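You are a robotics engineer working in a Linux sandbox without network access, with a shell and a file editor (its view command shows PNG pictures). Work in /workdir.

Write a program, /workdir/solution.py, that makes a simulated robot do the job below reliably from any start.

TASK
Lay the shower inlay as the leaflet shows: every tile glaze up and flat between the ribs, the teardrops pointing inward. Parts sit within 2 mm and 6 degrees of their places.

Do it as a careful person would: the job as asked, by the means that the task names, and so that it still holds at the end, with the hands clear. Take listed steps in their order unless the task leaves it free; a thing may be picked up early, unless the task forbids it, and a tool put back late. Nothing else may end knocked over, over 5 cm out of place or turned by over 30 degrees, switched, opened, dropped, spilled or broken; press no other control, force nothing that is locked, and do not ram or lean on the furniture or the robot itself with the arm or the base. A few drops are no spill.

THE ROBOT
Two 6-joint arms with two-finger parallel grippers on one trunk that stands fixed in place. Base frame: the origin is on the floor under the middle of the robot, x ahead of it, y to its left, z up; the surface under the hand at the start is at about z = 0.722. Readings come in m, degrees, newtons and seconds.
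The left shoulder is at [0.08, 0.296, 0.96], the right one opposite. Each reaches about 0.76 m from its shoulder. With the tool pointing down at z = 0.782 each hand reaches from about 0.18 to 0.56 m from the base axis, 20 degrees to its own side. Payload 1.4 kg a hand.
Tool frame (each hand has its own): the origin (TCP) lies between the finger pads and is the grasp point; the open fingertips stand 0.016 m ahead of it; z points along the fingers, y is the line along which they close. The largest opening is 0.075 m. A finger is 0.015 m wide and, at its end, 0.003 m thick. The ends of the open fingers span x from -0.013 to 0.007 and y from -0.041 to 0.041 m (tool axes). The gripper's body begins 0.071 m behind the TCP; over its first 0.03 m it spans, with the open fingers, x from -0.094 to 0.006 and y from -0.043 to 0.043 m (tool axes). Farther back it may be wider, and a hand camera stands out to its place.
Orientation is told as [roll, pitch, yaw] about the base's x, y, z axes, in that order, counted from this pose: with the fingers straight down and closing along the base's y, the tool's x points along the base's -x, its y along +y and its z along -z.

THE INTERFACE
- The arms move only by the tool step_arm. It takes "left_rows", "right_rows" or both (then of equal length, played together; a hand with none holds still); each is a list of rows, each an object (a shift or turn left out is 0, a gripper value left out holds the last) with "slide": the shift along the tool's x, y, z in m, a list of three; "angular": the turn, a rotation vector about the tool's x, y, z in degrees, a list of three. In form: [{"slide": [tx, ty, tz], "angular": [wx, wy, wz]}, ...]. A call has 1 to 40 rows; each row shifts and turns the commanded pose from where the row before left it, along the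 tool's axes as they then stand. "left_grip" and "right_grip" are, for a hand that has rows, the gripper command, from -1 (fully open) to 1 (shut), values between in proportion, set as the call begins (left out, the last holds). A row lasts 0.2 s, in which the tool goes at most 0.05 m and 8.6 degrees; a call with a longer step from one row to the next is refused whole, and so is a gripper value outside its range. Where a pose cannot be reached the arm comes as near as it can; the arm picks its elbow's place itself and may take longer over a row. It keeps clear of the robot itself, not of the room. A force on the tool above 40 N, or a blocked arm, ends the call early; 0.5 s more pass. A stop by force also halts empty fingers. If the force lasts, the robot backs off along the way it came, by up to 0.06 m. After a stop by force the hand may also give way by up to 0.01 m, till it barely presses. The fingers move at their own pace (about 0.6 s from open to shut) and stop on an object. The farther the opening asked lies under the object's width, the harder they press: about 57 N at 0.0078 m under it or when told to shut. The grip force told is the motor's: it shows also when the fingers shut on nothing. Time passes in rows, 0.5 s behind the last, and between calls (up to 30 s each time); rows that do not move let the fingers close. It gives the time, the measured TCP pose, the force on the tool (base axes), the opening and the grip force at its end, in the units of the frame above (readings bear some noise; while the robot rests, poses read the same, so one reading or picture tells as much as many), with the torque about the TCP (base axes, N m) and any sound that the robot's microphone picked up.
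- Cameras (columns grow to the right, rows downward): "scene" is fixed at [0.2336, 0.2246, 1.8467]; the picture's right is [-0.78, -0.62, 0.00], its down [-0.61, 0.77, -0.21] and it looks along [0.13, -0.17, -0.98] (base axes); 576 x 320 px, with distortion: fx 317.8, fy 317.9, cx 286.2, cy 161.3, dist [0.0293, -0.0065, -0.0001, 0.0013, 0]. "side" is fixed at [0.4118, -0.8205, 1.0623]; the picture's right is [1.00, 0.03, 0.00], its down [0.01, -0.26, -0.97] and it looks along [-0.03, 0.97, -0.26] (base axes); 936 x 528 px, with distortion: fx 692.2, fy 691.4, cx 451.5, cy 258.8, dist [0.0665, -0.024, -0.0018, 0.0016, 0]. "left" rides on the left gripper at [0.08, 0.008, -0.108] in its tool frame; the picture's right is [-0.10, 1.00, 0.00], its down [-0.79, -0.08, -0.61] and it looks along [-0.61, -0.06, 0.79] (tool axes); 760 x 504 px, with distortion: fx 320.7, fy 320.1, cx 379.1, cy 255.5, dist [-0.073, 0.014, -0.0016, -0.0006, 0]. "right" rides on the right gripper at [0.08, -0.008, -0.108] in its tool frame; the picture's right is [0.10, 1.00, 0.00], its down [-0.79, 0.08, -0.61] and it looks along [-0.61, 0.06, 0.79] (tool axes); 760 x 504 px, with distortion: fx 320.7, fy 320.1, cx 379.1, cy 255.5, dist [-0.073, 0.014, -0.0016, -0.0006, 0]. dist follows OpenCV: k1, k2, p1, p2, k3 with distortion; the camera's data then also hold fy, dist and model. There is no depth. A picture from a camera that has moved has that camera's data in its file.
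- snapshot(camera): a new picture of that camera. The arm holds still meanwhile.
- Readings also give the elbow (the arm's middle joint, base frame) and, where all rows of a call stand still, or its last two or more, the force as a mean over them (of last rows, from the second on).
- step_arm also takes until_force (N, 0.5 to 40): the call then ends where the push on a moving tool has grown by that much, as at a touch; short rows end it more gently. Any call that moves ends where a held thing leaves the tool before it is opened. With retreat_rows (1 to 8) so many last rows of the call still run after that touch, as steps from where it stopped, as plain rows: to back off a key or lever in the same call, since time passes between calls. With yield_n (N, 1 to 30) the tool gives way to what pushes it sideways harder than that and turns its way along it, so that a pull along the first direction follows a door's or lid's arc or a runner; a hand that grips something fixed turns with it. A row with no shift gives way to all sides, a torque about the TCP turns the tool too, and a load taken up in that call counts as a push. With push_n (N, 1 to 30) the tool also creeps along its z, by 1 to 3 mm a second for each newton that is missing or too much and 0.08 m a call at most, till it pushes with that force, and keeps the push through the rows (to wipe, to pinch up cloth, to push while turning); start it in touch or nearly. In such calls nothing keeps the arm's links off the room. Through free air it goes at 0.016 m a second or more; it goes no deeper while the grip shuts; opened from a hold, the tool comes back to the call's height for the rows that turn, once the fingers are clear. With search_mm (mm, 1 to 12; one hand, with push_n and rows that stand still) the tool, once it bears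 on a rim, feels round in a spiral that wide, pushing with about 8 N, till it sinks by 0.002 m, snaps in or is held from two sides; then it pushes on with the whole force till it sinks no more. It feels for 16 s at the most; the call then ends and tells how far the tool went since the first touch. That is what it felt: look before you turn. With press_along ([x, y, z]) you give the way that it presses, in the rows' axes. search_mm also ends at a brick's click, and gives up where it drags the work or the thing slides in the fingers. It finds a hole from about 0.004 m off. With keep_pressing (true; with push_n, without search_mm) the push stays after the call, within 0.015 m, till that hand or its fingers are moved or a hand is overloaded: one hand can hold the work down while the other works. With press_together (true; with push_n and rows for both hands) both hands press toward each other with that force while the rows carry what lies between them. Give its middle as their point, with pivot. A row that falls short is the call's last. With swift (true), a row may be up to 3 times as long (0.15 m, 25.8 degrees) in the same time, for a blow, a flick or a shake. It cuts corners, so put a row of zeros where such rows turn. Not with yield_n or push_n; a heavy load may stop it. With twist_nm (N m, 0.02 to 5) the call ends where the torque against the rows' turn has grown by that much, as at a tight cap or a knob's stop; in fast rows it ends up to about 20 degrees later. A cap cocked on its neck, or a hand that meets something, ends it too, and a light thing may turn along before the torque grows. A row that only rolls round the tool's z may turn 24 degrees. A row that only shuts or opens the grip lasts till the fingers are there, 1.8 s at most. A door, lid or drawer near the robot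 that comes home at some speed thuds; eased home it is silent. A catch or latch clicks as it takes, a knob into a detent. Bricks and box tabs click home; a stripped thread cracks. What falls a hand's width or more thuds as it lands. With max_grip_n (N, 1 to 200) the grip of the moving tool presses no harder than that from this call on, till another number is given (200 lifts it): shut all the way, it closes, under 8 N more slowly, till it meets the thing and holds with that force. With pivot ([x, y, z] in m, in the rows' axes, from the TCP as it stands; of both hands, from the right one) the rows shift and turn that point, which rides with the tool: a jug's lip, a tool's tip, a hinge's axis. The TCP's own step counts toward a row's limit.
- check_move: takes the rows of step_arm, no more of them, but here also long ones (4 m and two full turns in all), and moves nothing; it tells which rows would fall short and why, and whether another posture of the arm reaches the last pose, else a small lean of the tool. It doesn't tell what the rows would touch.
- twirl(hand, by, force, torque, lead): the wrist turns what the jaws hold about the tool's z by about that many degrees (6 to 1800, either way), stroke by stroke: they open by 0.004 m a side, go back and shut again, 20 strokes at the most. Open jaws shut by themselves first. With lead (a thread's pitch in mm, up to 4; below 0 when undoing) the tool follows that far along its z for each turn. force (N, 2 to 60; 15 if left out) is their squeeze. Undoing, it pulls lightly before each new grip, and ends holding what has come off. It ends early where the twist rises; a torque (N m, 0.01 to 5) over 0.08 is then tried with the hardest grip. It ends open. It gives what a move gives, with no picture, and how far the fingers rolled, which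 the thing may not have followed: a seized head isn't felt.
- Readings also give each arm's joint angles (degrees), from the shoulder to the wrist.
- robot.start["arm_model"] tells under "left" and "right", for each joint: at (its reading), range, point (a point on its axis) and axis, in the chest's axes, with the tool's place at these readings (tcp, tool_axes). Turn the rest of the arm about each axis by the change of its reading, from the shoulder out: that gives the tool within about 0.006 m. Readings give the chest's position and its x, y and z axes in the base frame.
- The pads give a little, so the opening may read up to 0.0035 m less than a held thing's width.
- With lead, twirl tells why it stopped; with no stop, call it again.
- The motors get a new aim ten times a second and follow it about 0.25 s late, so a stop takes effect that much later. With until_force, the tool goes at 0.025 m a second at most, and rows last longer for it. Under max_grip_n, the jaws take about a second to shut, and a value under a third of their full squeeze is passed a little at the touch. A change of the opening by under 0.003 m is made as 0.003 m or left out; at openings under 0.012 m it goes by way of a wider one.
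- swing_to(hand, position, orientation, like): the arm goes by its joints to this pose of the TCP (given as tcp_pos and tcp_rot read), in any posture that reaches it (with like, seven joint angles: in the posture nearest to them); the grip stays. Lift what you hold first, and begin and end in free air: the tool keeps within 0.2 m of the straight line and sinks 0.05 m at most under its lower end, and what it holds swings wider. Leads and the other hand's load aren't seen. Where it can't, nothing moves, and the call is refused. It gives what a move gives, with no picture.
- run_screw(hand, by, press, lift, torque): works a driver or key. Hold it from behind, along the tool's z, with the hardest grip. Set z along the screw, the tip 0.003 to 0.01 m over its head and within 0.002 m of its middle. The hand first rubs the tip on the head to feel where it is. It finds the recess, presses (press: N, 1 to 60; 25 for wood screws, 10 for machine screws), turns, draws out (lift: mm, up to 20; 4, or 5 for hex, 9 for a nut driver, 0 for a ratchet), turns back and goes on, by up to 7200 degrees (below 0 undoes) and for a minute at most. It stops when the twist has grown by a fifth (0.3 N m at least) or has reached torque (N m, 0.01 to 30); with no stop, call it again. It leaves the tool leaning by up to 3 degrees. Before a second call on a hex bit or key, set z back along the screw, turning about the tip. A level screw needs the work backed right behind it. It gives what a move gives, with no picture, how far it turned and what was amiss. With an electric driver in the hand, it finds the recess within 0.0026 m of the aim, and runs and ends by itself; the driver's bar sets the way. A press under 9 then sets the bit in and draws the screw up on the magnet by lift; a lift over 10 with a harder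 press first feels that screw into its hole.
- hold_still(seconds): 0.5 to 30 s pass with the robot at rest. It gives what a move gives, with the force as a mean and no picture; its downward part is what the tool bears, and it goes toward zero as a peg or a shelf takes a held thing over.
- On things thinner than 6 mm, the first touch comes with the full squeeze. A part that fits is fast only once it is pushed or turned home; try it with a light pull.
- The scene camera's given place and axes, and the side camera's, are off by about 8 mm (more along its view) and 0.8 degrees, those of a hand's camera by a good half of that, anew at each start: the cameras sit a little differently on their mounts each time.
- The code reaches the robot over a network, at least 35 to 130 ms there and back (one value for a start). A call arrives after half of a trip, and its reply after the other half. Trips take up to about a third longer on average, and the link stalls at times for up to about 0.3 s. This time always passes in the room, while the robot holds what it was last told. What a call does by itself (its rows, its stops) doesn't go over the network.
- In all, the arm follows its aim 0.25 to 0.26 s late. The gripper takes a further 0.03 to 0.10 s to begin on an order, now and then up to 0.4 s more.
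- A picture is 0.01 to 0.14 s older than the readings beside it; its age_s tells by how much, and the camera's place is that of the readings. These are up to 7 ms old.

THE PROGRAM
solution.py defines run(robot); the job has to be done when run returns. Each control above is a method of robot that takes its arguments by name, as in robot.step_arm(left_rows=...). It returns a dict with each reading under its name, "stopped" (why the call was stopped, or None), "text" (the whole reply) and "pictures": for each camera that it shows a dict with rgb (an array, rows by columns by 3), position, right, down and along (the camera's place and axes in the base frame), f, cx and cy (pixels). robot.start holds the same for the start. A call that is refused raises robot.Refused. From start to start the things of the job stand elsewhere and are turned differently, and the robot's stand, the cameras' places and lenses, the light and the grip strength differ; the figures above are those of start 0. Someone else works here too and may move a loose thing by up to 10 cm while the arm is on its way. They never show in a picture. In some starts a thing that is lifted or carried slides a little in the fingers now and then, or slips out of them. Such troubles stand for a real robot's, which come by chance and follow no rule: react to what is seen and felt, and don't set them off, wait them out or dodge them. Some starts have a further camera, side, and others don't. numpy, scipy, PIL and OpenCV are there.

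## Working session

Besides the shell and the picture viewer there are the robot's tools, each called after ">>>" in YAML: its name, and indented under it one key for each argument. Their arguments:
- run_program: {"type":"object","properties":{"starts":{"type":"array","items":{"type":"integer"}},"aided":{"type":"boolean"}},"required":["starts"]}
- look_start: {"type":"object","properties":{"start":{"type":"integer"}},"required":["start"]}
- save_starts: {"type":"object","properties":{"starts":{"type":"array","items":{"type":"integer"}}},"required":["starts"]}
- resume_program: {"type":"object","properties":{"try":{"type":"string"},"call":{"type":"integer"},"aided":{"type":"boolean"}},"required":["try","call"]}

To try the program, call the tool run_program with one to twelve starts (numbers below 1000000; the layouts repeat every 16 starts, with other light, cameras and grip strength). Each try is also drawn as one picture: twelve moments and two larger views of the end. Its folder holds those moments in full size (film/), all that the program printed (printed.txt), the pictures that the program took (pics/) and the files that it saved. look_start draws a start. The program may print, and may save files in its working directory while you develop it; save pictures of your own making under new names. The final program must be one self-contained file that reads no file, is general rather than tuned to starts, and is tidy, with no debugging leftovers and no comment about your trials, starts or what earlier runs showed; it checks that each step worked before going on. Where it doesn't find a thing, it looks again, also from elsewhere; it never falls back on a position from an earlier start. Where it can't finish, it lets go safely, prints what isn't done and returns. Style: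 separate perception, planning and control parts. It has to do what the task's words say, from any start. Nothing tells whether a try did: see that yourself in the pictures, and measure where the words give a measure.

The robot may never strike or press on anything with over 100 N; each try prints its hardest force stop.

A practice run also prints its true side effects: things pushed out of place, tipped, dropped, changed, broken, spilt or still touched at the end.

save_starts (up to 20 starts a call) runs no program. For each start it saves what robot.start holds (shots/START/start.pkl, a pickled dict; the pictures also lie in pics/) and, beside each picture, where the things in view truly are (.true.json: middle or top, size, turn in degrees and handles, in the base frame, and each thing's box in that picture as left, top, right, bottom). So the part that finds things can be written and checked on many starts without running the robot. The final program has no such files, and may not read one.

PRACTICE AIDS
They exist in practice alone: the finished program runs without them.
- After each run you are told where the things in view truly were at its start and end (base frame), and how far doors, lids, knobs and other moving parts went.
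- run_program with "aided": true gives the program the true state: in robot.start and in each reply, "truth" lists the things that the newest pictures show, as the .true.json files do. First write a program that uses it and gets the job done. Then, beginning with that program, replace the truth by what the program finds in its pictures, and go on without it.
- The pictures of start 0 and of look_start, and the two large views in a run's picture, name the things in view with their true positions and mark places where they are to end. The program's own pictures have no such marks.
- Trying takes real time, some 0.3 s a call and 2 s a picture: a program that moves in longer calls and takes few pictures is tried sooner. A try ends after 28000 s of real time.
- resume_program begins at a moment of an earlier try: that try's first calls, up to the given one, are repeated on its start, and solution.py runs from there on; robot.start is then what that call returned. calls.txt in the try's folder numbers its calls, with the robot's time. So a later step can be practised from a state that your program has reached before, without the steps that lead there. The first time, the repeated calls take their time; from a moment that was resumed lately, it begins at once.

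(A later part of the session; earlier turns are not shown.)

```bash
cd /workdir && cat src/30_vision.py src/40_detect.py
```

```text
# ======================================================================================
# Perception: pictures and edge fits
# ======================================================================================

OPPONENT = np.array([[0.2, 0.2, 0.2], [0.7, -0.7, 0.0], [0.3, 0.3, -0.6]], np.float32)
TONES = np.array(list(COLOURS.values())) @ OPPONENT.T
GLAZES = [MATERIALS.index(kind) for kind in SHAPES]


def camera_pose(picture):
    u, _, vt = np.linalg.svd(np.c_[picture["right"], picture["down"], picture["along"]])
    return pose(u @ vt, picture["position"])


def pick_pixels(image, pixels):
    pixels = pixels.astype(np.float32)
    return cv2.remap(image, pixels, None, cv2.INTER_CUBIC, borderMode=cv2.BORDER_REPLICATE)


def finger_outlines(opening):
    return [(FINGER + [0, opening / 2, 0]) * [1, side, 1] for side in (-1, 1)]


class View:
    """A hand camera's picture, with the hand's pose and how uncertain that pose is."""

    def __init__(self, picture, hand, covariance, mount, opening):
        self.rgb = np.asarray(picture["rgb"])
        self.tones = cv2.GaussianBlur(self.rgb.astype(np.float32) @ OPPONENT.T, (0, 0), 0.6)
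        self.focal = np.array([picture["f"], picture.get("fy", picture["f"])])
        self.centre = np.array([picture["cx"], picture["cy"]])
        self.distortion = list(picture.get("dist", [0] * 4))[:4]
        self.hand, self.covariance = hand, covariance
        self.mount, self.opening = mount, opening
        self.free = self._beside_gripper()
        self.sure = self.on_tray = False

    def camera(self):
        return self.hand @ self.mount

    def project(self, points):
        """Pixels of points given in the camera's frame."""
        k1, k2, p1, p2 = self.distortion
        depth = np.maximum(points[..., 2], 1e-3)
        x, y = np.clip(points[..., 0] / depth, -2, 2), np.clip(points[..., 1] / depth, -2, 2)
        r = x * x + y * y
        gain = 1 + r * (k1 + r * k2) + 2 * (p1 * y + p2 * x)
        return np.stack([x * gain + p2 * r, y * gain + p1 * r], -1) * self.focal + self.centre

    def pixels_of(self, points):
        return self.project(apply(invert(self.camera()), points))

    def is_free(self, pixels):
        last = np.array(self.free.shape[::-1]) - 1
        index = np.clip(np.round(pixels).astype(int), 0, last)
        return self.free[index[..., 1], index[..., 0]]

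    def _beside_gripper(self):
        covered = np.zeros(self.rgb.shape[:2], np.uint8)
        covered[[0, -1]] = covered[:, [0, -1]] = 1
        half = max(self.opening / 2 + 25 * MM, 50 * MM)
        body = np.array([[-4 * MM, -half, 70 * MM], [-4 * MM, half, 70 * MM],
                         [60 * MM, half, 110 * MM], [60 * MM, -half, 110 * MM]])
        for outline in finger_outlines(self.opening) + [body]:
            if outline is not body:
                outline = np.r_[outline, outline[[-1, 0]] + [50 * MM, 0, 35 * MM]]
            pixels = self.project(apply(invert(self.mount), outline))
            cv2.fillPoly(covered, [np.round(pixels).astype(np.int32)], 1)
        return cv2.dilate(covered, cv2.getStructuringElement(cv2.MORPH_ELLIPSE, (7, 7))) == 0


def first_hits(solids, directions):
    """For rays (x, y, 1) from the camera, the index of the nearest solid, or -1."""
    order = np.argsort(directions[:, 0])
    rays = np.c_[directions[order], np.ones(len(order))]
    across = rays[:, 0].copy()
    depth, hit = np.full(len(rays), np.inf), np.full(len(rays), -1)
    for number, (solid, frame) in enumerate(solids):
        corners = apply(frame, solid.corners)
        if corners[:, 2].max() < 0.01:
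            continue
        outline = corners[:, :2] / np.maximum(corners[:, 2:], 1e-3)
        low, high = outline.min(0), outline.max(0)
        first, last = np.searchsorted(across, (low[0], high[0]))
        down = rays[first:last, 1]
        near = first + np.flatnonzero((down >= low[1]) & (down <= high[1]))
        if not len(near):
            continue
        normals = solid.planes[:, :3] @ frame[:3, :3].T
        slope = normals @ rays[near].T + 1e-12
        reach = (normals @ frame[:3, 3] - solid.planes[:, 3])[:, None] / slope
        enter = np.where(slope < 0, reach, 0).max(0)
        closer = (enter < np.where(slope > 0, reach, np.inf).min(0)) & (enter < depth[near])
        depth[near[closer]], hit[near[closer]] = enter[closer], number
    hit[order] = hit.copy()
    return hit


class Edges:
    """The points at which the fitted bodies should show an edge in a view."""

    STEP = 3.0
    PROBES = np.array([-1.6, -0.3, 0.5, 2.0])

    def __init__(self, view, fitted, others):
        bodies = list(fitted) + list(others)
        frames = [invert(view.camera()) @ body.pose for body in bodies]
        solids = [(solid, frame) for body, frame in zip(bodies, frames)
                  for solid in body.model.solids]
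        first = np.cumsum([0] + [len(body.model.solids) for body in bodies])
        rows = np.concatenate([self._outline(view, body.model, frames[k], k, first[k])
                               for k, body in enumerate(fitted)])
        probes = rows[:, 6:8] + self.PROBES[:, None, None] * rows[:, 8:10] / view.focal[0]
        hit = first_hits(solids, probes.reshape(-1, 2)).reshape(4, -1)
        material = np.array([solid.material for solid, _ in solids] + [0])[hit]
        rimmed = np.isin(material[1], GLAZES) & (hit[2] == hit[1] - 1)
        clean = ((hit[1] == rows[:, 11]) & (material[0] == material[1])
                 & (material[1] != material[2]) & ((material[2] == material[3]) | rimmed))
        rows = rows[clean]
        self.points, self.tangents, self.outward = rows[:, :3], rows[:, 3:6], rows[:, 8:10]
        self.owner = rows[:, 10].astype(int)
        self.inside, self.outside = material[1::2, clean]

    def _outline(self, view, model, frame, owner, first):
        sight = invert(frame)[:3, 3] - model.points
        rim = np.flatnonzero((sight * model.left).sum(1) * (sight * model.right).sum(1) < 0)
        points = apply(frame, model.points[rim])
        tangents = model.tangents[rim] @ frame[:3, :3].T
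        pixels = view.project(points)
        scale = norm(view.project(points + tangents * MM) - pixels) / MM + 1e-9
        stride = np.clip(np.round(self.STEP / scale / model.SPACING), 1, 99)
        keep = ((points[:, 2] > 0.02) & view.is_free(pixels) & (model.rank[rim] % stride == 0)
                & (model.to_corner[rim] * scale > 1.8))
        rim, points, tangents = rim[keep], points[keep], tangents[keep]
        normal = np.cross(points, tangents)
        bulge = (model.left[rim] + model.right[rim]) @ frame[:3, :3].T
        outward = unit(normal[:, :2]) * np.sign((normal * bulge).sum(1))[:, None]
        return np.c_[points, tangents, points[:, :2] / points[:, 2:], outward,
                     np.full(len(rim), owner), first + model.solid[rim]]

    def place(self, frames, vectors, shifted=True):
        """Carry each point or direction by the frame of the body that it belongs to."""
        own = np.array(frames)[self.owner]
        return np.einsum("nij,nj->ni", own[:, :3, :3], vectors) + own[:, :3, 3] * shifted


def search_edges(view, pixels, normals, contrast, reach):
    """Find a step of the given colour contrast along each normal; also say how clear it is."""
    steps = np.arange(-reach - 1.5, reach + 1.51, 0.5)
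    line = pixels[:, None] + steps[:, None] * normals[:, None]
    along = (normals @ [[0, 1], [-1, 0]])[:, None]
    profile = sum(pick_pixels(view.tones, line + k * along) for k in (-1, 0, 1)) / 3
    level = np.einsum("ntc,nc->nt", profile, unit(contrast))
    fall = level[:, :-4] - level[:, 4:]
    before, here, after = fall[:, :-2], fall[:, 1:-1], fall[:, 2:]
    steps = steps[3:-3]
    merit = here * (here >= before) * (here >= after) * np.exp(-0.5 * (steps / reach) ** 2)
    best = np.arange(len(pixels)), merit.argmax(1)
    bend = np.minimum(before[best] - 2 * here[best] + after[best], -1e-6)
    offset = steps[best[1]] + np.clip(0.25 * (before[best] - after[best]) / bend, -0.5, 0.5)
    clarity = np.clip((here[best] / np.maximum(norm(contrast), 30) - 0.08) / 0.22, 0, 1)
    return pixels + offset[:, None] * normals, clarity * (merit.max(1) > 0)


def pixel_gradient(view, points, normals):
    base = view.project(points)
    return np.stack([((view.project(points + 1e-6 * axis) - base) * normals).sum(1) * 1e6
                     for axis in np.eye(3)], 1)


def fit(view, bodies, others=(), reaches=(6, 4, 2.5, 2), hold_camera=False):
    """Move the hand and the bodies, each within its spread, till their edges meet the picture's.

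    The unknowns are the hand's twist and, for each body, its twist and an offset in pixels
    that takes up the blur. Sets each body's score: the share of its edges that was found.
    """
    count = 6 + 7 * len(bodies)
    prior = np.zeros((count, count))
    prior[:6, :6] = np.eye(6) * 1e14 if hold_camera else np.linalg.inv(view.covariance)
    for k, body in enumerate(bodies):
        deviation = np.r_[np.full(6, 1e-7) if body.spread is None else body.spread, 0.2]
        block = slice(6 + 7 * k, 13 + 7 * k)
        axes = np.eye(7)
        axes[:3, :3] = axes[3:6, 3:6] = (view.hand if body.in_hand else body.pose)[:3, :3]
        prior[block, block] = axes @ np.diag(deviation ** -2.0) @ axes.T
        body.score, body.seen = 0.0, 0
    hand_before, poses_before = view.hand, [body.pose for body in bodies]
    free = np.array([not body.in_hand for body in bodies])
    state, edges = np.zeros(count), None
    for turn, reach in enumerate(reaches):
        if turn % 2 == 0:
            edges = Edges(view, bodies, others)
        if len(edges.owner) < 4:
            return
        frames = [invert(view.camera()) @ body.pose for body in bodies]
        if turn % 2 == 0:
            local = edges.place(invert(frames), edges.points)
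            tangents = edges.tangents
        points = edges.place(frames, local)
        pixels = view.project(points)
        normals = unit(view.project(points + 1e-5 * tangents) - pixels) @ [[0, 1], [-1, 0]]
        normals *= np.sign((normals * edges.outward).sum(1))[:, None]
        inside = TONES[edges.inside]
        glazed = np.isin(edges.inside, GLAZES)
        shown = pick_pixels(view.tones, (pixels - (reach + 1.5) * normals)[:, None])[:, 0]
        inside[glazed] = shown[glazed]
        found, clarity = search_edges(view, pixels, normals, inside - TONES[edges.outside], reach)
        for step in range(4):
            camera = view.camera()
            world = edges.place([body.pose for body in bodies], local)
            points = apply(invert(camera), world)
            miss = ((found - view.project(points)) * normals).sum(1) - state[12::7][edges.owner]
            weight = clarity / (1 + (miss / max(0.5, 0.5 * reach * 0.6 ** step)) ** 2)
            slope = pixel_gradient(view, points, normals) @ camera[:3, :3].T
            origins = np.array([body.pose[:3, 3] for body in bodies])[edges.owner]
            by_hand = -np.c_[np.cross(world - view.hand[:3, 3], slope), slope]
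            by_body = np.c_[np.cross(world - origins, slope), slope, np.ones(len(miss))]
            jacobian = np.c_[by_hand * free[edges.owner, None], by_body]
            normal, pull = prior.copy(), -prior @ state
            for k in np.unique(edges.owner):
                own = edges.owner == k
                index = np.r_[:6, 6 + 7 * k:13 + 7 * k]
                weighted = jacobian[own].T * weight[own]
                normal[np.ix_(index, index)] += weighted @ jacobian[own]
                pull[index] += weighted @ miss[own]
            state += np.linalg.solve(normal, pull)
            view.hand = displace(hand_before, state[:6])
            for k, body in enumerate(bodies):
                body.pose = displace(poses_before[k], state[6 + 7 * k:])
                if body.in_hand:
                    body.pose = view.hand @ invert(hand_before) @ body.pose
    if not hold_camera:
        view.covariance = np.linalg.inv(normal)[:6, :6]
    for k, body in enumerate(bodies):
        own = edges.owner == k
        body.seen = own.sum()
        body.score = (clarity * (np.abs(miss) < 1))[own].sum() / max(body.seen, 1)
    return edges, pixels, miss, clarity


def finger_points(opening):
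    """Points along both fingers' outlines, and the outlines' directions there."""
    points, tangents = [], []
    for side, outline in zip((-1, 1), finger_outlines(opening)):
        for start, end, count in zip(outline, outline[1:], (18, 5, 2, 10, 14)):
            part = np.arange(1, count + 1)[:, None] / (count + 1)
            points.append(start + part * (end - start))
            tangents.append(np.tile(side * (end - start), (count, 1)))
    return np.concatenate(points), unit(np.concatenate(tangents))


def find_mount(views):
    """The camera's pose on the hand, from the fingers' outlines at several openings."""
    def outline(view, frame):
        points, tangents = finger_points(view.opening)
        seen = apply(frame, points)
        pixels = view.project(seen)
        along = view.project(apply(frame, points + 1e-5 * tangents)) - pixels
        return seen, pixels, unit(along) @ [[0, -1], [1, 0]]

    nominal = invert(views[0].mount)
    lateral, depth = np.arange(-14, 14.1, 1) * MM, np.arange(-32, 32.1, 2) * MM
    grid = np.array(list(itertools.product(lateral, lateral, depth)))
    merit = 0
    for view in views:
        seen, _, normals = outline(view, nominal)
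        light = cv2.GaussianBlur(np.minimum(view.tones[..., 0], 70), (0, 0), 1.5)
        pixels = view.project(seen[::2] + grid[:, None]).astype(np.float32)
        for axis, gradient in enumerate(np.gradient(light)[::-1]):
            merit = merit + cv2.remap(gradient, pixels, None, cv2.INTER_LINEAR) @ normals[::2, axis]
    state = np.r_[0, 0, 0, grid[merit.argmax()]]
    prior = np.diag(np.r_[[0.5 * DEG] * 3, [8 * MM] * 3] ** -2.0)
    for reach in (4, 3, 3, 2, 2, 2):
        frame = displace(nominal, state)
        normal, pull, hits = prior.copy(), -prior @ state, []
        for view in views:
            seen, pixels, normals = outline(view, frame)
            darker = np.tile([-40.0, 0, 0], (len(seen), 1))
            found, clarity = search_edges(view, pixels, normals, darker, reach)
            miss = ((found - pixels) * normals).sum(1)
            slope = pixel_gradient(view, seen, normals)
            jacobian = np.c_[np.cross(seen - frame[:3, 3], slope), slope]
            weighted = jacobian.T * 4 * clarity / (1 + (2 * miss / reach) ** 2)
            normal += weighted @ jacobian
            pull += weighted @ miss
            hits.append(clarity * (np.abs(miss) < 0.8))
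        state += np.linalg.solve(normal, pull)
    return invert(displace(nominal, state)), np.mean(hits)


# ======================================================================================
# Perception: finding things
# ======================================================================================

class TopView:
    """A view redrawn as seen from above on a level plane; rows run along x, columns along y."""

    def __init__(self, view, height, step, radius=0.42):
        camera = view.camera()
        above = camera[2, 3] - height
        radius = min(radius, 2.6 * above)
        self.step, self.corner = step, camera[:2, 3] - radius
        line = np.arange(0, 2 * radius, step, dtype=np.float32) - np.float32(radius)
        x, y = np.meshgrid(line, line, indexing="ij")
        sight = np.stack([x, y, np.full_like(x, -above)], -1) @ camera[:3, :3].astype(np.float32)
        pixels = view.project(sight)
        self.valid = view.is_free(pixels) & (sight[..., 2] > 0.02) & (np.hypot(x, y) < radius)
        self.rgb = pick_pixels(cv2.GaussianBlur(view.rgb, (0, 0), 0.8), pixels).astype(np.float32)

    def point(self, cell):
        return self.corner + np.asarray(cell) * self.step

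    def cell(self, point):
        return (np.asarray(point)[..., :2] - self.corner) / self.step


def disc(diameter):
    return cv2.getStructuringElement(cv2.MORPH_ELLIPSE, (diameter, diameter))


def tray_stencil(yaw, scale, step):
    half, fine = int(0.17 / step), 4
    image = np.zeros(((2 * half + 1) * fine,) * 2, np.float32)
    for solid in TRAY_MODEL.solids:
        if solid.edges:
            cells = (solid.corners @ attitude(yaw).T)[:, 1::-1] * scale / step + half + 0.5
            cv2.fillConvexPoly(image, cv2.convexHull((cells * fine).astype(np.int32)), 1.0)
    image = cv2.resize(image, None, fx=1 / fine, fy=1 / fine, interpolation=cv2.INTER_AREA)
    image = cv2.GaussianBlur(image, (0, 0), 1.0)
    return unit((image - image.mean()).ravel()).reshape(image.shape)


def guess_trays(view):
    """Likely poses of the tray, from the thin coloured lines of its ribs and rim."""
    top = TopView(view, FLOOR + RIDGE, MM)
    tones = top.rgb @ OPPONENT.T
    lines = cv2.morphologyEx(norm(tones[..., 1:]), cv2.MORPH_TOPHAT, disc(11))
    lines = np.minimum(lines, 30) * cv2.erode(top.valid.astype(np.uint8), disc(7))
    lines = cv2.resize(lines, None, fx=0.5, fy=0.5, interpolation=cv2.INTER_AREA)
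    margin = int(0.17 / (2 * MM))
    lines = np.pad(cv2.GaussianBlur(lines, (0, 0), 1.0), margin)
    eye, guesses = view.camera()[:3, 3], []
    for yaw, scale in itertools.product(np.arange(-90, 90, 4.5) * DEG, (0.94, 1, 1.06)):
        match = cv2.matchTemplate(lines, tray_stencil(yaw, scale, 2 * MM), cv2.TM_CCORR)
        cell = np.array(np.unravel_index(match.argmax(), match.shape))
        middle = eye + (np.r_[top.point(2 * cell + 0.5), FLOOR] - eye) / scale
        guesses.append((match.max(), flat(*middle, yaw)))
    return [where for _, where in sorted(guesses, key=lambda guess: -guess[0])[:4]]


def tints(rgb):
    """Logarithms of red over green, of blue over green and of green."""
    red, green, blue = np.moveaxis(np.log(np.maximum(rgb, 0) + 8), -1, 0)
    return np.stack([red - green, blue - green, green], -1)


def wood_tint(top):
    samples = tints(top.rgb[::3, ::3][top.valid[::3, ::3]])
    tint = tints(np.array(COLOURS["wood"], np.float32))
    for width in (0.15, 0.12, 0.1, 0.08):
        near = samples[norm(samples[:, :2] - tint[:2]) < width]
        tint = np.median(near, axis=0) if len(near) > 200 else tint
    return tint


def peaks(merit, floor, apart):
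    best = (merit > floor) & (merit == cv2.dilate(merit, np.ones((apart, apart))))
    cells = np.argwhere(best)
    return cells[np.argsort(-merit[best])][:14]


def guess_tiles(top, wood):
    """Shapes and rough poses of patches that have a tile's size and lie on bare wood."""
    tint = tints(top.rgb) - wood
    unlike = np.clip((norm(tint[..., :2]) - 0.08) / 0.1, 0, 1)
    unlike = np.maximum(unlike, np.clip((-tint[..., 2] - 0.7) / 0.3, 0, 1)) * top.valid

    def share(image, kernel):
        kernel = kernel.astype(np.float32) / kernel.sum()
        seen = cv2.filter2D(top.valid.astype(np.float32), -1, kernel, borderType=0)
        total = cv2.filter2D(image.astype(np.float32), -1, kernel, borderType=0)
        return total / np.maximum(seen, 1e-3), seen

    guesses = []
    for shape, bright in (("octagon", 0), ("dot", 1)):
        size = SIZES[shape][0]
        line = np.arange(-int(0.9 * size / top.step) - 3, int(0.9 * size / top.step) + 4) * top.step
        radius = np.hypot(*np.meshgrid(line, line))
        ring = (radius > 0.55 * size + 4 * MM) & (radius < 0.55 * size + 12 * MM)
        inside, seen = share(unlike, radius < 0.5 * size)
        merit = (inside - share(unlike, ring)[0]) * (seen > 0.7)
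        guesses += [(shape, top.point(cell), None) for cell in peaks(merit, 0.42, 13)]
    green = ((tint[..., 0] < -0.3) & (tint[..., 1] < 0.1 - 0.25 * tint[..., 0]) & top.valid)
    count, labels, stats, _ = cv2.connectedComponentsWithStats(green.astype(np.uint8))
    for label in np.flatnonzero(stats[:, cv2.CC_STAT_AREA] * top.step ** 2 > 900 * MM ** 2):
        points = top.point(np.argwhere(labels == label))
        axes = np.linalg.svd(points - points.mean(0), full_matrices=False)[2]
        low, high = np.percentile(points @ axes.T, (0.3, 99.7), axis=0)
        length, width = high - low
        missing = SIZES["strip"][0] - length
        if width < 24 * MM and -20 * MM < missing < 110 * MM:
            for end in (0,) if missing < 10 * MM else (-0.5, 0.5):
                middle = ((low + high) / 2 + [end * missing, 0]) @ axes
                guesses.append(("strip", middle, np.arctan2(axes[0, 1], axes[0, 0])))
    return guesses


def face_tints(view, tile, points):
    """The tints at points of a tile's glaze, and which of these points show."""
    pixels = view.pixels_of(apply(tile.pose, np.c_[points, np.full(len(points), tile.height)]))
    rgb = pick_pixels(view.rgb, pixels[:, None])[:, 0].astype(np.float32)
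    return tints(rgb), view.is_free(pixels)


def circle(radius, count=48):
    angle = np.arange(count) * 2 * np.pi / count
    return radius * np.c_[np.cos(angle), np.sin(angle)]


def glaze_kind(view, tile, wood):
    """Which glaze a tile has, by its tint beside the wood's; glare only makes it paler."""
    if tile.shape == "strip":
        return "green"
    tint, shows = face_tints(view, tile, circle(0.41 * tile.width if tile.shape == "octagon" else 5 * MM))
    if shows.mean() < 0.4:
        return None
    redder, bluer, lighter = np.median(tint[shows], axis=0) - wood
    if tile.shape == "dot":
        if bluer < -0.1 and lighter > -0.4:
            return "yellow"
        return "black" if -0.35 < redder < 0.05 and 0.08 < bluer < 0.55 and lighter < 0.1 else None
    if redder > 0.05:
        return "red"
    if bluer > 0.5 or drop_heading(view, tile) is not None:
        return "blue"
    return "white" if lighter > 0 and bluer > 0.1 and shows.mean() > 0.6 else None


def drop_heading(view, tile):
    """The turn from a blue tile's x to its teardrop's tip, or None where that is unclear."""
    points = np.concatenate([circle(radius) for radius in np.arange(4, 23, 2) * MM])
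    tint, shows = face_tints(view, tile, points)
    if shows.mean() < 0.6:
        return None
    turns, matches = np.arange(8) * 45 * DEG, []
    for turn in turns:
        x, y = (points[shows] @ attitude(turn)[:2, :2]).T / MM
        drop = (np.hypot(x + 8.5, y) < 12) | ((x > -4) & (np.abs(y) < 0.445 * (21 - x)))
        matches.append(np.corrcoef(drop, -tint[shows, 1])[0, 1])
    second, best = np.sort(matches)[-2:]
    return turns[np.argmax(matches)] if best > max(0.7, second + 0.1) else None


def outline_yaw(view, tile):
    """The turn about the vertical at which the glaze's outline meets the strongest edges."""
    corners = tile_outline(tile.shape, 0.4 * MM)
    part = np.linspace(0.1, 0.9, 7)[:, None, None]
    rim = (corners + part * (np.roll(corners, 1, axis=0) - corners)).reshape(-1, 2)
    turns = np.arange(12) / 12 * 2 * np.pi / SYMMETRY[tile.shape]
    merits = []
    for turn in turns:
        frame = tile.pose @ flat(0, 0, tile.height, turn)
        sides = [view.pixels_of(apply(frame, np.c_[rim + side * unit(rim), 0 * rim[:, 0]]))
                 for side in (-1.2 * MM, 1.2 * MM)]
        inner, outer = pick_pixels(view.tones, np.array(sides))
        merits.append((norm(inner - outer) * view.is_free(sides[1])).sum())
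    return turns[np.argmax(merits)]


def lies_on_wood(view, tile, wood):
    """Whether enough of the tile shows, with bare wood on every side that shows."""
    corners = tile_outline(tile.shape)
    part = np.linspace(0.05, 0.95, 10)[:, None, None]
    rim = (corners + part * (np.roll(corners, 1, axis=0) - corners)).swapaxes(0, 1)
    if face_tints(view, tile, rim.reshape(-1, 2))[1].mean() < (0.8 if tile.shape == "dot" else 0.5):
        return False
    bare = []
    for side in rim:
        around = prism(side + 13 * MM * unit(side.mean(0)), 0, tile.height)
        pixels = view.pixels_of(apply(tile.pose, around)).reshape(2, -1, 2)
        tint = tints(pick_pixels(view.rgb, pixels).astype(np.float32)) - wood
        like = (norm(tint[..., :2]) < 0.16).any(0)[view.is_free(pixels).all(0)]
        bare.append(like.mean() if len(like) > 2 else 1.0)
    return min(bare[1::2]) > 0.3 if tile.shape == "strip" else np.mean(bare) > 0.4


def find_tiles(view, tray):
    """The tiles that lie on the table in this view."""
    top = TopView(view, TABLE + 10 * MM, 2 * MM)
    wood, eye, tiles = wood_tint(top), view.camera()[:3, 3], []
    for shape, point, yaw in guess_tiles(top, wood):
        height = SIZES[shape][2]
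        seen_at = 0.8 * height if yaw is None else height
        point = point + (eye[:2] - point) * (seen_at - 10 * MM) / (eye[2] - TABLE - 10 * MM)
        where = flat(*point, TABLE, yaw or 0.0)
        if (np.abs(invert(tray.pose) @ where)[:2, 3] < OUTER + 4 * MM).all():
            continue
        sample = {"strip": "green", "octagon": "white", "dot": "black"}[shape]
        tile = Tile(sample, where, spread(0.3, 10, 4, 0.3))
        fit(view, [tile], reaches=(5, 3), hold_camera=True)
        if yaw is None:
            tile.pose = tile.pose @ flat(0, 0, 0, outline_yaw(view, tile))
        fit(view, [tile], reaches=(3, 2), hold_camera=True)
        least = 0.72 if shape == "dot" else 0.86
        if tile.score < least or tile.seen < 10 or not lies_on_wood(view, tile, wood):
            continue
        tile.kind = glaze_kind(view, tile, wood)
        turn = drop_heading(view, tile) if tile.kind == "blue" else 0.0
        if tile.kind and turn is not None:
            tile.model, tile.pose = TILE_MODELS[tile.kind], tile.pose @ flat(0, 0, 0, turn)
            tiles.append(tile)
    kept = []
    for tile in sorted(tiles, key=lambda tile: (tile.shape == "dot", -tile.score)):
        if all(gap_between(tile.footprint(), other.footprint()) > -5 * MM for other in kept):
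            kept.append(tile)
    return kept
```

```bash
cd /workdir && cat src/45_world.py src/50_kinematics.py src/60_paths.py
```

```text
# ======================================================================================
# Perception: what is known of the table
# ======================================================================================

class Slot:
    """A place in the tray, and the kind of tile that the leaflet puts there."""

    def __init__(self, kind, u, v, turn=0.0):
        self.kind, self.local = kind, flat(u, v, 0, turn)
        self.filled, self.nudges = False, 0

    def __str__(self):
        return "{} tile at ({:.0f}, {:.0f}) mm in the tray".format(self.kind, *self.local[:2, 3] / MM)


def leaflet_steps():
    signs = list(itertools.product((1, -1), repeat=2))
    return [
        [Slot("green", s * CHANNEL, 0, 90 * DEG) for s in (1, -1)],
        [Slot("red", 0, s * PITCH / 2) for s in (1, -1)],
        [Slot("white", 0, s * 1.5 * PITCH) for s in (1, -1)]
        + [Slot("white", s * PITCH, t * PITCH / 2) for s, t in signs],
        [Slot("blue", s * PITCH, t * 1.5 * PITCH, np.arctan2(-t, -s)) for s, t in signs],
        [Slot("black", s * PITCH / 2, t * PITCH, 45 * DEG) for s, t in signs]
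        + [Slot("yellow", s * PITCH / 2, 0, 45 * DEG) for s in (1, -1)],
    ]


def share_in_view(view, tile):
    outline = tile_outline(tile.shape)
    points = np.concatenate([outline * part for part in (0.3, 0.65, 1.0)])
    return face_tints(view, tile, points)[1].mean()


def sight_range(view, points):
    """The camera's distance from points, counted longer for a slanting sight."""
    sight = view.camera()[:3, 3] - points
    return norm(sight) ** 2 / np.maximum(sight[..., 2], 0.01)


def on_the_table(where):
    return flat(*where[:2, 3], TABLE, angles_of(where)[0])


def agree(bodies):
    """Whether a fair part of these bodies' edges lies on bodies that fit the picture well."""
    good = sum(body.seen for body in bodies if body.score > 0.55)
    return good > max(12, 0.4 * sum(body.seen for body in bodies))


class World:
    """The tray, its slots and the loose tiles, kept up to date from the hands' pictures."""

    LAID = spread(0.2, 0.5, 0.45, 0.15)
    LOOSE = spread(0.15, 2, 3, 0.15)
    HELD = np.array([0.6 * DEG, 1.2 * DEG, 0.6 * DEG, 2.5 * MM, 0.3 * MM, 0.7 * MM])
    CELLS = np.array(list(itertools.product(np.arange(0.2, 0.8, 0.04), np.arange(-0.6, 0.61, 0.04), [TABLE])))

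    def __init__(self):
        self.tray, self.loose, self.mirages = None, [], []
        self.steps = leaflet_steps()
        self.slots = [slot for step in self.steps for slot in step]
        self.doubt = np.zeros(len(self.CELLS))

    def empty(self):
        return [slot for slot in self.slots if not slot.filled]

    def missing(self):
        """The kinds of which fewer tiles are known than slots are left."""
        return set(Counter(slot.kind for slot in self.empty()) - Counter(tile.kind for tile in self.loose))

    def stray(self):
        """The topmost of the loose tiles that lie on the tray or on something else, or None."""
        return max((tile for tile in self.loose if not tile.on_table()), key=Tile.top, default=None)

    def slot_under(self, tile):
        """The empty slot that a tile has only just missed, or None."""
        for slot in self.empty():
            offset = invert(self.place_of(slot)) @ tile.pose
            turn = wrap(angles_of(offset)[0], 2 * np.pi / (1 if tile.kind == "blue" else SYMMETRY[tile.shape]))
            if slot.kind == tile.kind and norm(offset[:2, 3]) < 7 * MM and abs(turn) < 14 * DEG:
                return slot
        return None

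    def suspect(self, point, radius, weight=1.0):
        """Note that a tile may lie near this point."""
        self.doubt += weight * np.exp(-0.5 * (norm((self.CELLS - point)[:, :2]) / radius) ** 2)

    def least_known(self):
        """The point round which a missing tile most likely lies; asking again gives another."""
        nearness = np.exp(-0.5 * (norm(self.CELLS[:, None] - self.CELLS) / 0.07) ** 2)
        best = (nearness @ self.doubt).argmax()
        self.doubt *= 1 - 0.5 * nearness[best]
        return self.CELLS[best]

    def place_of(self, slot):
        return self.tray.pose @ slot.local

    def laid(self):
        return [Tile(slot.kind, self.place_of(slot), self.LAID) for slot in self.slots if slot.filled]

    def find_tray(self, hand):
        """Fix the hand's pose by the tray; its first sighting sets the frame for both hands."""
        view = hand.view()
        start, covariance = view.hand, view.covariance

        def attempt(guess, reaches):
            tray = self.tray or Body(TRAY_MODEL, flat(*guess[:2, 3], FLOOR, angles_of(guess)[0]))
            turn = angles_of(invert(guess) @ tray.pose)[0]
            guess = guess @ flat(0, 0, 0, turn - wrap(turn, np.pi))
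            view.hand, view.covariance = tray.pose @ invert(guess) @ start, covariance
            fit(view, [tray], reaches=reaches)
            return tray.score * (tray.seen > 150), start @ invert(view.hand) @ tray.pose

        def best(guesses, reaches):
            return max((attempt(guess, reaches) for guess in guesses), key=lambda result: result[0])

        _, seen = best(guess_trays(view), (12, 10, 8, 6, 4, 2.5))
        lattice = itertools.product((-PITCH, 0, PITCH), repeat=2)
        score, seen = best([seen @ shift(u, v) for u, v in lattice], (3, 2))
        if score < 0.62:
            return False
        if self.tray is None:
            self.tray = Body(TRAY_MODEL, flat(*seen[:2, 3], FLOOR, angles_of(seen)[0]))
            self.suspect(seen[:3, 3], 0.3)
        attempt(seen, (3, 2))
        hand.calibration.learn(view)
        return True

    def look(self, hand, extra=(), search=False):
        """Take a picture, and fit the hand, the loose tiles and the extra bodies to it."""
        view = hand.view()
        start, covariance = view.hand, view.covariance
        known = [tile for tile in self.loose if share_in_view(view, tile) > 0.2]
        extra = list(extra) + ([hand.load] if hand.load else [])
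        if hand.load:
            hand.load.pose = view.hand @ hand.grip
        before = [body.pose for body in extra]
        for reaches in ((7, 5, 3, 2), (16, 12, 9, 6, 4, 2.5)):
            marks = [Body(TRAY_MODEL, self.tray.pose)]
            marks += [tile for tile in self.laid() if share_in_view(view, tile) > 0]
            twins = [Tile(tile.kind, tile.pose, self.LOOSE) for tile in known]
            fit(view, marks + twins + extra, reaches=reaches)
            view.sure = agree(marks + twins)
            if view.sure:
                hand.calibration.learn(view)
                break
            view.hand, view.covariance = start, covariance
            for body, where in zip(extra, before):
                body.pose = where
        view.on_tray = view.sure and agree(marks)
        for tile, twin in zip(known, twins):
            tile.score = twin.score * view.sure * (twin.seen >= 8)
            if tile.score > 0.7 and sight_range(view, tile.middle()) < max(tile.range, 0.3):
                tile.pose = on_the_table(twin.pose) if tile.on_table() else twin.pose
                tile.range = sight_range(view, tile.middle())
        if search:
            self._take_in(view, known, find_tiles(view, self.tray))
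        return view

    def _take_in(self, view, known, found):
        """Drop the tiles that have left their places, and add or renew those that were found."""
        shows = [view.is_free(view.pixels_of(self.CELLS + [x, y, 0])) for x, y in circle(0.03, 4)]
        quality = np.clip((0.62 - sight_range(view, self.CELLS)) / 0.25, 0, 1)
        self.doubt *= 1 - 0.85 * np.all(shows, axis=0) * quality
        for tile in known:
            if tile.score < 0.45 and share_in_view(view, tile) > 0.7 and sight_range(view, tile.middle()) < 0.5:
                self.lose(tile)
        for new in found:
            new.pose = on_the_table(new.pose)
            new.range = sight_range(view, new.middle()) / share_in_view(view, new)
            rivals = [tile for tile in self.loose
                      if gap_between(tile.footprint(), new.footprint()) < -3 * MM]
            if (all(new.range < 1.2 * tile.range for tile in rivals)
                    and all(norm(new.middle() - point) > 8 * MM for point in self.mirages)):
                self.loose = [tile for tile in self.loose if tile not in rivals] + [new]

    def lose(self, tile):
        self.loose = [other for other in self.loose if other is not tile]
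        self.suspect(tile.middle(), 0.07)

    def nearest(self, tile, within):
        """The loose tile of the same kind that now lies where this one was, or None."""
        alike = [(norm(other.middle() - tile.middle()), k) for k, other in enumerate(self.loose)
                 if other.kind == tile.kind]
        return self.loose[min(alike)[1]] if alike and min(alike)[0] < within else None

    def obstacles(self, but=None):
        """Outlines and top heights of what stands on the table."""
        parts = [(TRAY_OUTLINE, RIDGE)] + [(outline, RIM) for outline in BARS + TRIANGLES]
        return ([(carry_outline(self.tray.pose, outline), FLOOR + height) for outline, height in parts]
                + [(tile.footprint(), tile.top()) for tile in self.loose + self.laid() if tile is not but])


# ======================================================================================
# Planning: the arm's kinematics and its errors
# ======================================================================================

HAND_IN_TOOL = pose(np.diag([-1.0, 1, -1]), (5 * MM, 0, 15.9 * MM))


class Arm:
    """Closed-form kinematics of one arm, for the hand's poses as the robot reads them."""

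    LOW = np.array([-140, -80, 10, -86, -80, -116]) * DEG
    HIGH = np.array([140, 112, 157, 86, 80, 116]) * DEG
    BEND = 13.76 * DEG

    def __init__(self, start, side):
        model = start["arm_model"][side]
        points, axes = np.array(model["point"]), np.array(model["tool_axes"])
        self.base = points[0] * [1, 1, 0] + start["chest position"]
        self.offset = norm((points[1] - points[0])[:2])
        wrist = points[6] + axes[2] * ((points[5] - points[6]) @ axes[2])
        self.links = norm(np.diff([points[1], points[3], points[4], wrist], axis=0))
        self.wrist = apply(invert(HAND_IN_TOOL), axes @ (wrist - model["tcp"]))

    def _plane(self, hands):
        """The arm's heading, and in its plane the hand's turn, its pitch and the forearm's end."""
        turn, last = hands[..., :3, :3], self.links[2]
        wrist = hands[..., :3, 3] + turn @ self.wrist - self.base
        heading = np.arctan2(wrist[..., 1], wrist[..., 0])
        turn = attitude(-heading) @ turn
        pitch = np.arctan2(-turn[..., 0, 2], -turn[..., 2, 2]) % (2 * np.pi)
        out = norm(wrist[..., :2]) - self.offset - last * np.sin(pitch)
        return heading, turn, pitch, out, wrist[..., 2] - last * np.cos(pitch)

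    def stretch(self, hands):
        """By how far a pose lies beyond the straight arm."""
        return np.hypot(*self._plane(hands)[3:]) - self.links[:2].sum()

    def joints(self, hands):
        """Heading, shoulder, elbow, and the wrist's pitch, sway and roll."""
        upper, fore, _ = self.links
        heading, turn, pitch, out, up = self._plane(hands)
        cosine = (out ** 2 + up ** 2 - upper ** 2 - fore ** 2) / (2 * upper * fore)
        elbow = np.arccos(np.clip(cosine, -1, 1))
        shoulder = np.arctan2(out, up) - np.arctan2(fore * np.sin(elbow), upper + fore * np.cos(elbow))
        level = np.cos(pitch)[..., None] * turn[..., 0, :] - np.sin(pitch)[..., None] * turn[..., 2, :]
        return np.stack([heading, shoulder, elbow, pitch - shoulder - elbow - self.BEND,
                         np.arcsin(np.clip(-turn[..., 1, 2], -1, 1)),
                         np.arctan2(level[..., 1], -level[..., 0])], -1)

    def hands(self, joints):
        heading, shoulder, elbow, pitch, sway, roll = np.moveaxis(joints, -1, 0)
        angles = np.stack([shoulder, shoulder + elbow, shoulder + elbow + pitch + self.BEND], -1)
        out, up = self.offset + np.sin(angles) @ self.links, np.cos(angles) @ self.links
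        wrist = self.base + np.stack([out * np.cos(heading), out * np.sin(heading), up], -1)
        turn = attitude(heading, np.pi - angles[..., 2]) @ attitude(0.0, 0.0, sway) @ attitude(roll)
        return pose(turn, wrist - turn @ self.wrist)

    def nearest(self, hands, margin):
        """The poses that come of keeping every joint this far from its limits."""
        joints = self.joints(hands)
        low, high = self.LOW + margin, self.HIGH - margin
        joints += (np.clip(joints, low, high) - joints)[..., 2:3] * [0, -0.5, 1, -0.5, 0, 0]
        return self.hands(np.clip(joints, low, high))

    def margin(self, hands):
        """How far the tightest joint is from its limit; below zero the pose is out of reach."""
        joints = self.joints(hands)
        return np.minimum(joints - self.LOW, self.HIGH - joints).min(-1)

    def error_basis(self, hands):
        """How each error of the arm twists the hand, and each error's usual size.

        The errors are the base's and the hand's misplacement and, for each joint, an offset,
        a sag under gravity, a wave over its turn and its play. The last twelve are short-lived.
        """
        joints = self.joints(hands)
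        heading, shoulder, elbow, pitch = np.moveaxis(joints[..., :4], -1, 0)
        tip, turn = hands[..., :3, 3], hands[..., :3, :3]
        facing = attitude(heading)
        out, side, up = np.moveaxis(facing, -1, 0)

        def along(angle):
            return out * np.sin(angle)[..., None] + up * np.cos(angle)[..., None]

        def hinge(axis, point):
            return np.concatenate([axis, np.cross(axis, tip - point)], -1)

        def slide(axis):
            return np.concatenate([0 * axis, axis], -1)

        last = shoulder + elbow + pitch + self.BEND
        points = [self.base + 0 * tip, self.base + self.offset * out]
        for length, angle in zip(self.links, (shoulder, shoulder + elbow, last)):
            points.append(points[-1] + length * along(angle))
        points.append(points[-1])
        axes = [up, side, side, side, along(last + np.pi / 2), turn[..., 2]]
        hinges = [hinge(axis, point) for axis, point in zip(axes, points)]
        masses = [(1.3, (points[1] + points[2]) / 2), (1.0, (points[2] + points[3]) / 2),
                  (0.85, (points[3] + points[4]) / 2), (0.7, tip + turn @ [0.035, 0, 0.105])]
        world = [axis + 0 * tip for axis in np.eye(3)]
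        columns = [(hinge(axis, self.base), size) for axis, size in zip(world, (0.008, 0.008, 0.03))]
        columns += [(slide(axis), size) for axis, size in zip(world, (0.02, 0.02, 0.004))]
        for axis in np.moveaxis(turn, -1, 0):
            columns += [(hinge(axis, tip), 0.006), (slide(axis), 0.0015)]
        for k, (twist, size) in enumerate(zip(hinges, (0.02, 0.02, 0.02, 0.045, 0.035, 0.035))):
            columns += [(twist, size)] + [(twist * wave(joints[..., k, None]), 0.008)
                                          for wave in (np.sin, np.cos)]
            if 0 < k < 5:
                load = sum(9.8 * mass * np.cross(centre - points[k], axes[k])[..., 2]
                           for mass, centre in masses[k - 1:])
                columns.append((twist * load[..., None], 0.003 if k < 3 else 0.01))
        columns += zip(hinges, np.array([0.1, 0.04, 0.05, 0.08, 0.08, 0.12]) * DEG)
        columns += [(hinge(axis, tip), 0.1 * DEG) for axis in world]
        columns += [(slide(axis), 0.45 * MM) for axis in world]
        return np.stack([twist for twist, _ in columns], -1), np.array([size for _, size in columns])


class Calibration:
    """A Kalman filter that learns where the hand truly is for a pose that the robot reads."""

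    def __init__(self, arm, reading):
        self.arm, self.reading = arm, reading
        self.sizes = arm.error_basis(reading)[1]
        self.errors = np.zeros(len(self.sizes))
        self.covariance = np.diag(self.sizes ** 2)

    def moved(self, reading):
        travel = np.abs(self.arm.joints(reading) - self.arm.joints(self.reading))
        distance = norm(twist_between(self.reading, reading) * [0.15, 0.15, 0.15, 1, 1, 1])
        kept = np.ones(len(self.errors))
        kept[-12:-6] = np.exp(-travel / (0.6 * DEG) - distance / 0.05)
        kept[-6:] = 0.97 * np.exp(-distance / 0.08)
        self.errors *= kept
        self.covariance = self.covariance * np.outer(kept, kept) + np.diag((1 - kept ** 2) * self.sizes ** 2)
        self.reading = reading

    def _twists(self, readings):
        return self.arm.error_basis(readings)[0] @ self.errors

    def true(self, reading):
        return displace(reading, self._twists(reading))

    def uncertainty(self):
        basis = self.arm.error_basis(self.reading)[0]
        return basis @ self.covariance @ basis.T

    def to_read(self, hands):
        """The poses to ask for so that the hand truly comes to these."""
        readings = hands
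        for _ in range(2):
            twists = self._twists(readings)
            back = Rotation.from_rotvec(-twists[..., :3].reshape(-1, 3)).as_matrix()
            readings = pose(back.reshape(hands.shape[:-2] + (3, 3)) @ hands[..., :3, :3],
                            hands[..., :3, 3] - twists[..., 3:])
        return readings

    def learn(self, view):
        """Take in a view's fitted pose, whose fit began from this filter's forecast."""
        basis = self.arm.error_basis(self.reading)[0]
        forecast = basis @ self.covariance @ basis.T
        gain = self.covariance @ basis.T @ np.linalg.inv(forecast)
        self.errors += gain @ (twist_between(self.reading, view.hand) - basis @ self.errors)
        self.covariance -= gain @ (forecast - view.covariance) @ gain.T
        self.covariance = (self.covariance + self.covariance.T) / 2


# ======================================================================================
# Planning: ways and viewpoints
# ======================================================================================

def polar(hand, where):
    """A pose as heading, distance and height of the fingertips, and yaw, lean and roll."""
    out = where[:2, 3] - hand.arm.base[:2]
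    heading = np.arctan2(out[1], out[0])
    yaw, lean, roll = angles_of(where)
    return np.array([heading, norm(out), where[2, 3], wrap(yaw - heading), lean, roll])


def from_polar(hand, values):
    heading, distance, height, yaw, lean, roll = np.moveaxis(np.asarray(values), -1, 0)
    x, y = hand.arm.base[:2]
    position = np.stack([x + distance * np.cos(heading), y + distance * np.sin(heading), height], -1)
    return pose(attitude(heading + yaw, lean, roll), position)


def route(hand, start, end, pace):
    """Poses to ask for on a way round the shoulder, drawn in where the arm would not reach."""
    first, last = polar(hand, start), polar(hand, end)
    part = np.linspace(0, 1, 41)[:, None]
    path = from_polar(hand, first + part * (last - first))
    room = trunk_clearance(path)
    path[:, 0, 3] += np.maximum(np.minimum(np.interp(part[:, 0], (0, 1), room[[0, -1]]), 0.02) - room, 0)
    margins = np.clip(hand.margin(path[[0, -1]]), 0, 6 * DEG)
    path = hand.arm.nearest(hand.calibration.to_read(path), np.interp(part, (0, 1), margins))
    steps = np.array([twist_between(*pair) for pair in zip(path, path[1:])])
    length = np.r_[0, np.cumsum(np.maximum(norm(steps[:, 3:]) / pace, norm(steps[:, :3]) / (7.5 * DEG)))]
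    count = int(1.5 * length[-1]) + 2
    time = np.arange(1, count + 1) / count
    index = np.interp(time * time * (3 - 2 * time) * length[-1], length, np.arange(41))
    whole = np.minimum(index.astype(int), 39)
    return [displace(path[k], steps[k] * (i - k)) for i, k in zip(index, whole)]


def viewpoint(hand, point, distance, yaw, lean=0.0):
    """A pose within reach, near this yaw and lean, that shows the point clear of the fingers."""
    options = np.array(list(itertools.product(
        np.arange(-180, 180, 15), np.arange(-20, 41, 10), np.arange(-30, 31, 10)))) * DEG
    turns = attitude(yaw + options[:, 0], *options[:, 1:].T)
    gaze = np.array([np.sin(15 * DEG), 0, -np.cos(15 * DEG)])
    hands = pose(turns, point - turns @ (hand.mount[:3, 3] + distance * gaze))
    slant = np.arccos(-(turns @ gaze)[:, 2])
    cost = slant + 0.25 * np.abs(options[:, 0]) + 0.8 * np.abs(options[:, 1] - lean)
    cost += 30 * np.maximum(8 * DEG - hand.margin(hands), 0)
    cost += 100 * np.maximum(TABLE + 0.05 - hands[:, 2, 3], 0)
    cost += 100 * np.maximum(0.01 - trunk_clearance(hands), 0)
    return hands[cost.argmin()]


def trunk_clearance(hands):
    """How far the camera and the gripper's body stay in front of the robot's trunk."""
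    parts = np.array([[-0.075, 0, 0.125], [0, 0.025, 0.1], [0, -0.025, 0.1], [0.08, 0, 0.1]])
    return hands[..., 0, 3] + (hands[..., 0, :3] @ parts.T).min(-1) - 0.182


def hand_points(opening):
    """Points on the outside of the fingers, and on the lower corners of the body and camera."""
    finger = np.array([[-1.3, 2.7, 0], [0, 0, 0], [6.5, 3, 2.5], [13, 0, 5], [13, 3.5, 5],
                       [-1.3, 4.4, 10], [8, 4.4, 10], [17.5, 4.4, 10], [17.5, 0, 10],
                       [-1.3, 6, 20], [12, 6, 20], [26.5, 6, 20], [-1.3, 7.6, 29],
                       [34.5, 7.6, 29], [49.5, 14, 46], [-1.5, 23, 66]]) * MM + [0, opening / 2, 0]
    body = np.array([[-1, 43, 85], [50, 43, 85], [99, 43, 85], [99, 0, 85],
                     [-92, 25, 108], [-92, 0, 108]]) * MM
    half = np.r_[finger, body]
    return np.r_[half, half * [1, -1, 1]]


def clearance(hands, points, obstacles):
    """The least distance, roughly, from these points of each hand to the table or an obstacle."""
    points = points @ hands[..., :3, :3].swapaxes(-1, -2) + hands[..., None, :3, 3]
    least = points[..., 2] - TABLE + MM
    low = least < 0.06
    near, gaps = points[low], least[low]
    first, last = near[:, :2].min(0, initial=9) - 0.01, near[:, :2].max(0, initial=-9) + 0.01
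    for outline, top in obstacles:
        if (outline.max(0) > first).all() and (outline.min(0) < last).all():
            normals = outward_normals(outline)
            beside = (near[:, :2] @ normals.T - (outline * normals).sum(1)).max(1)
            gaps = np.minimum(gaps, np.maximum(beside, near[:, 2] - top))
    least[low] = gaps
    return least.min(-1)


def overhang(hands, free_till):
    """How far the gripper would jut over the leaflet, which leans back behind the tiles."""
    parts = np.array([[0.099, 0.043, 0.085], [0.099, -0.043, 0.085], [0, 0.043, 0.085],
                      [0, -0.043, 0.085], [-0.092, 0, 0.108]])
    ahead = (hands[..., 0, :3] - 0.55 * hands[..., 2, :3]) @ parts.T
    return ahead.max(-1) - np.maximum(free_till - hands[..., 0, 3], 0.03)
```

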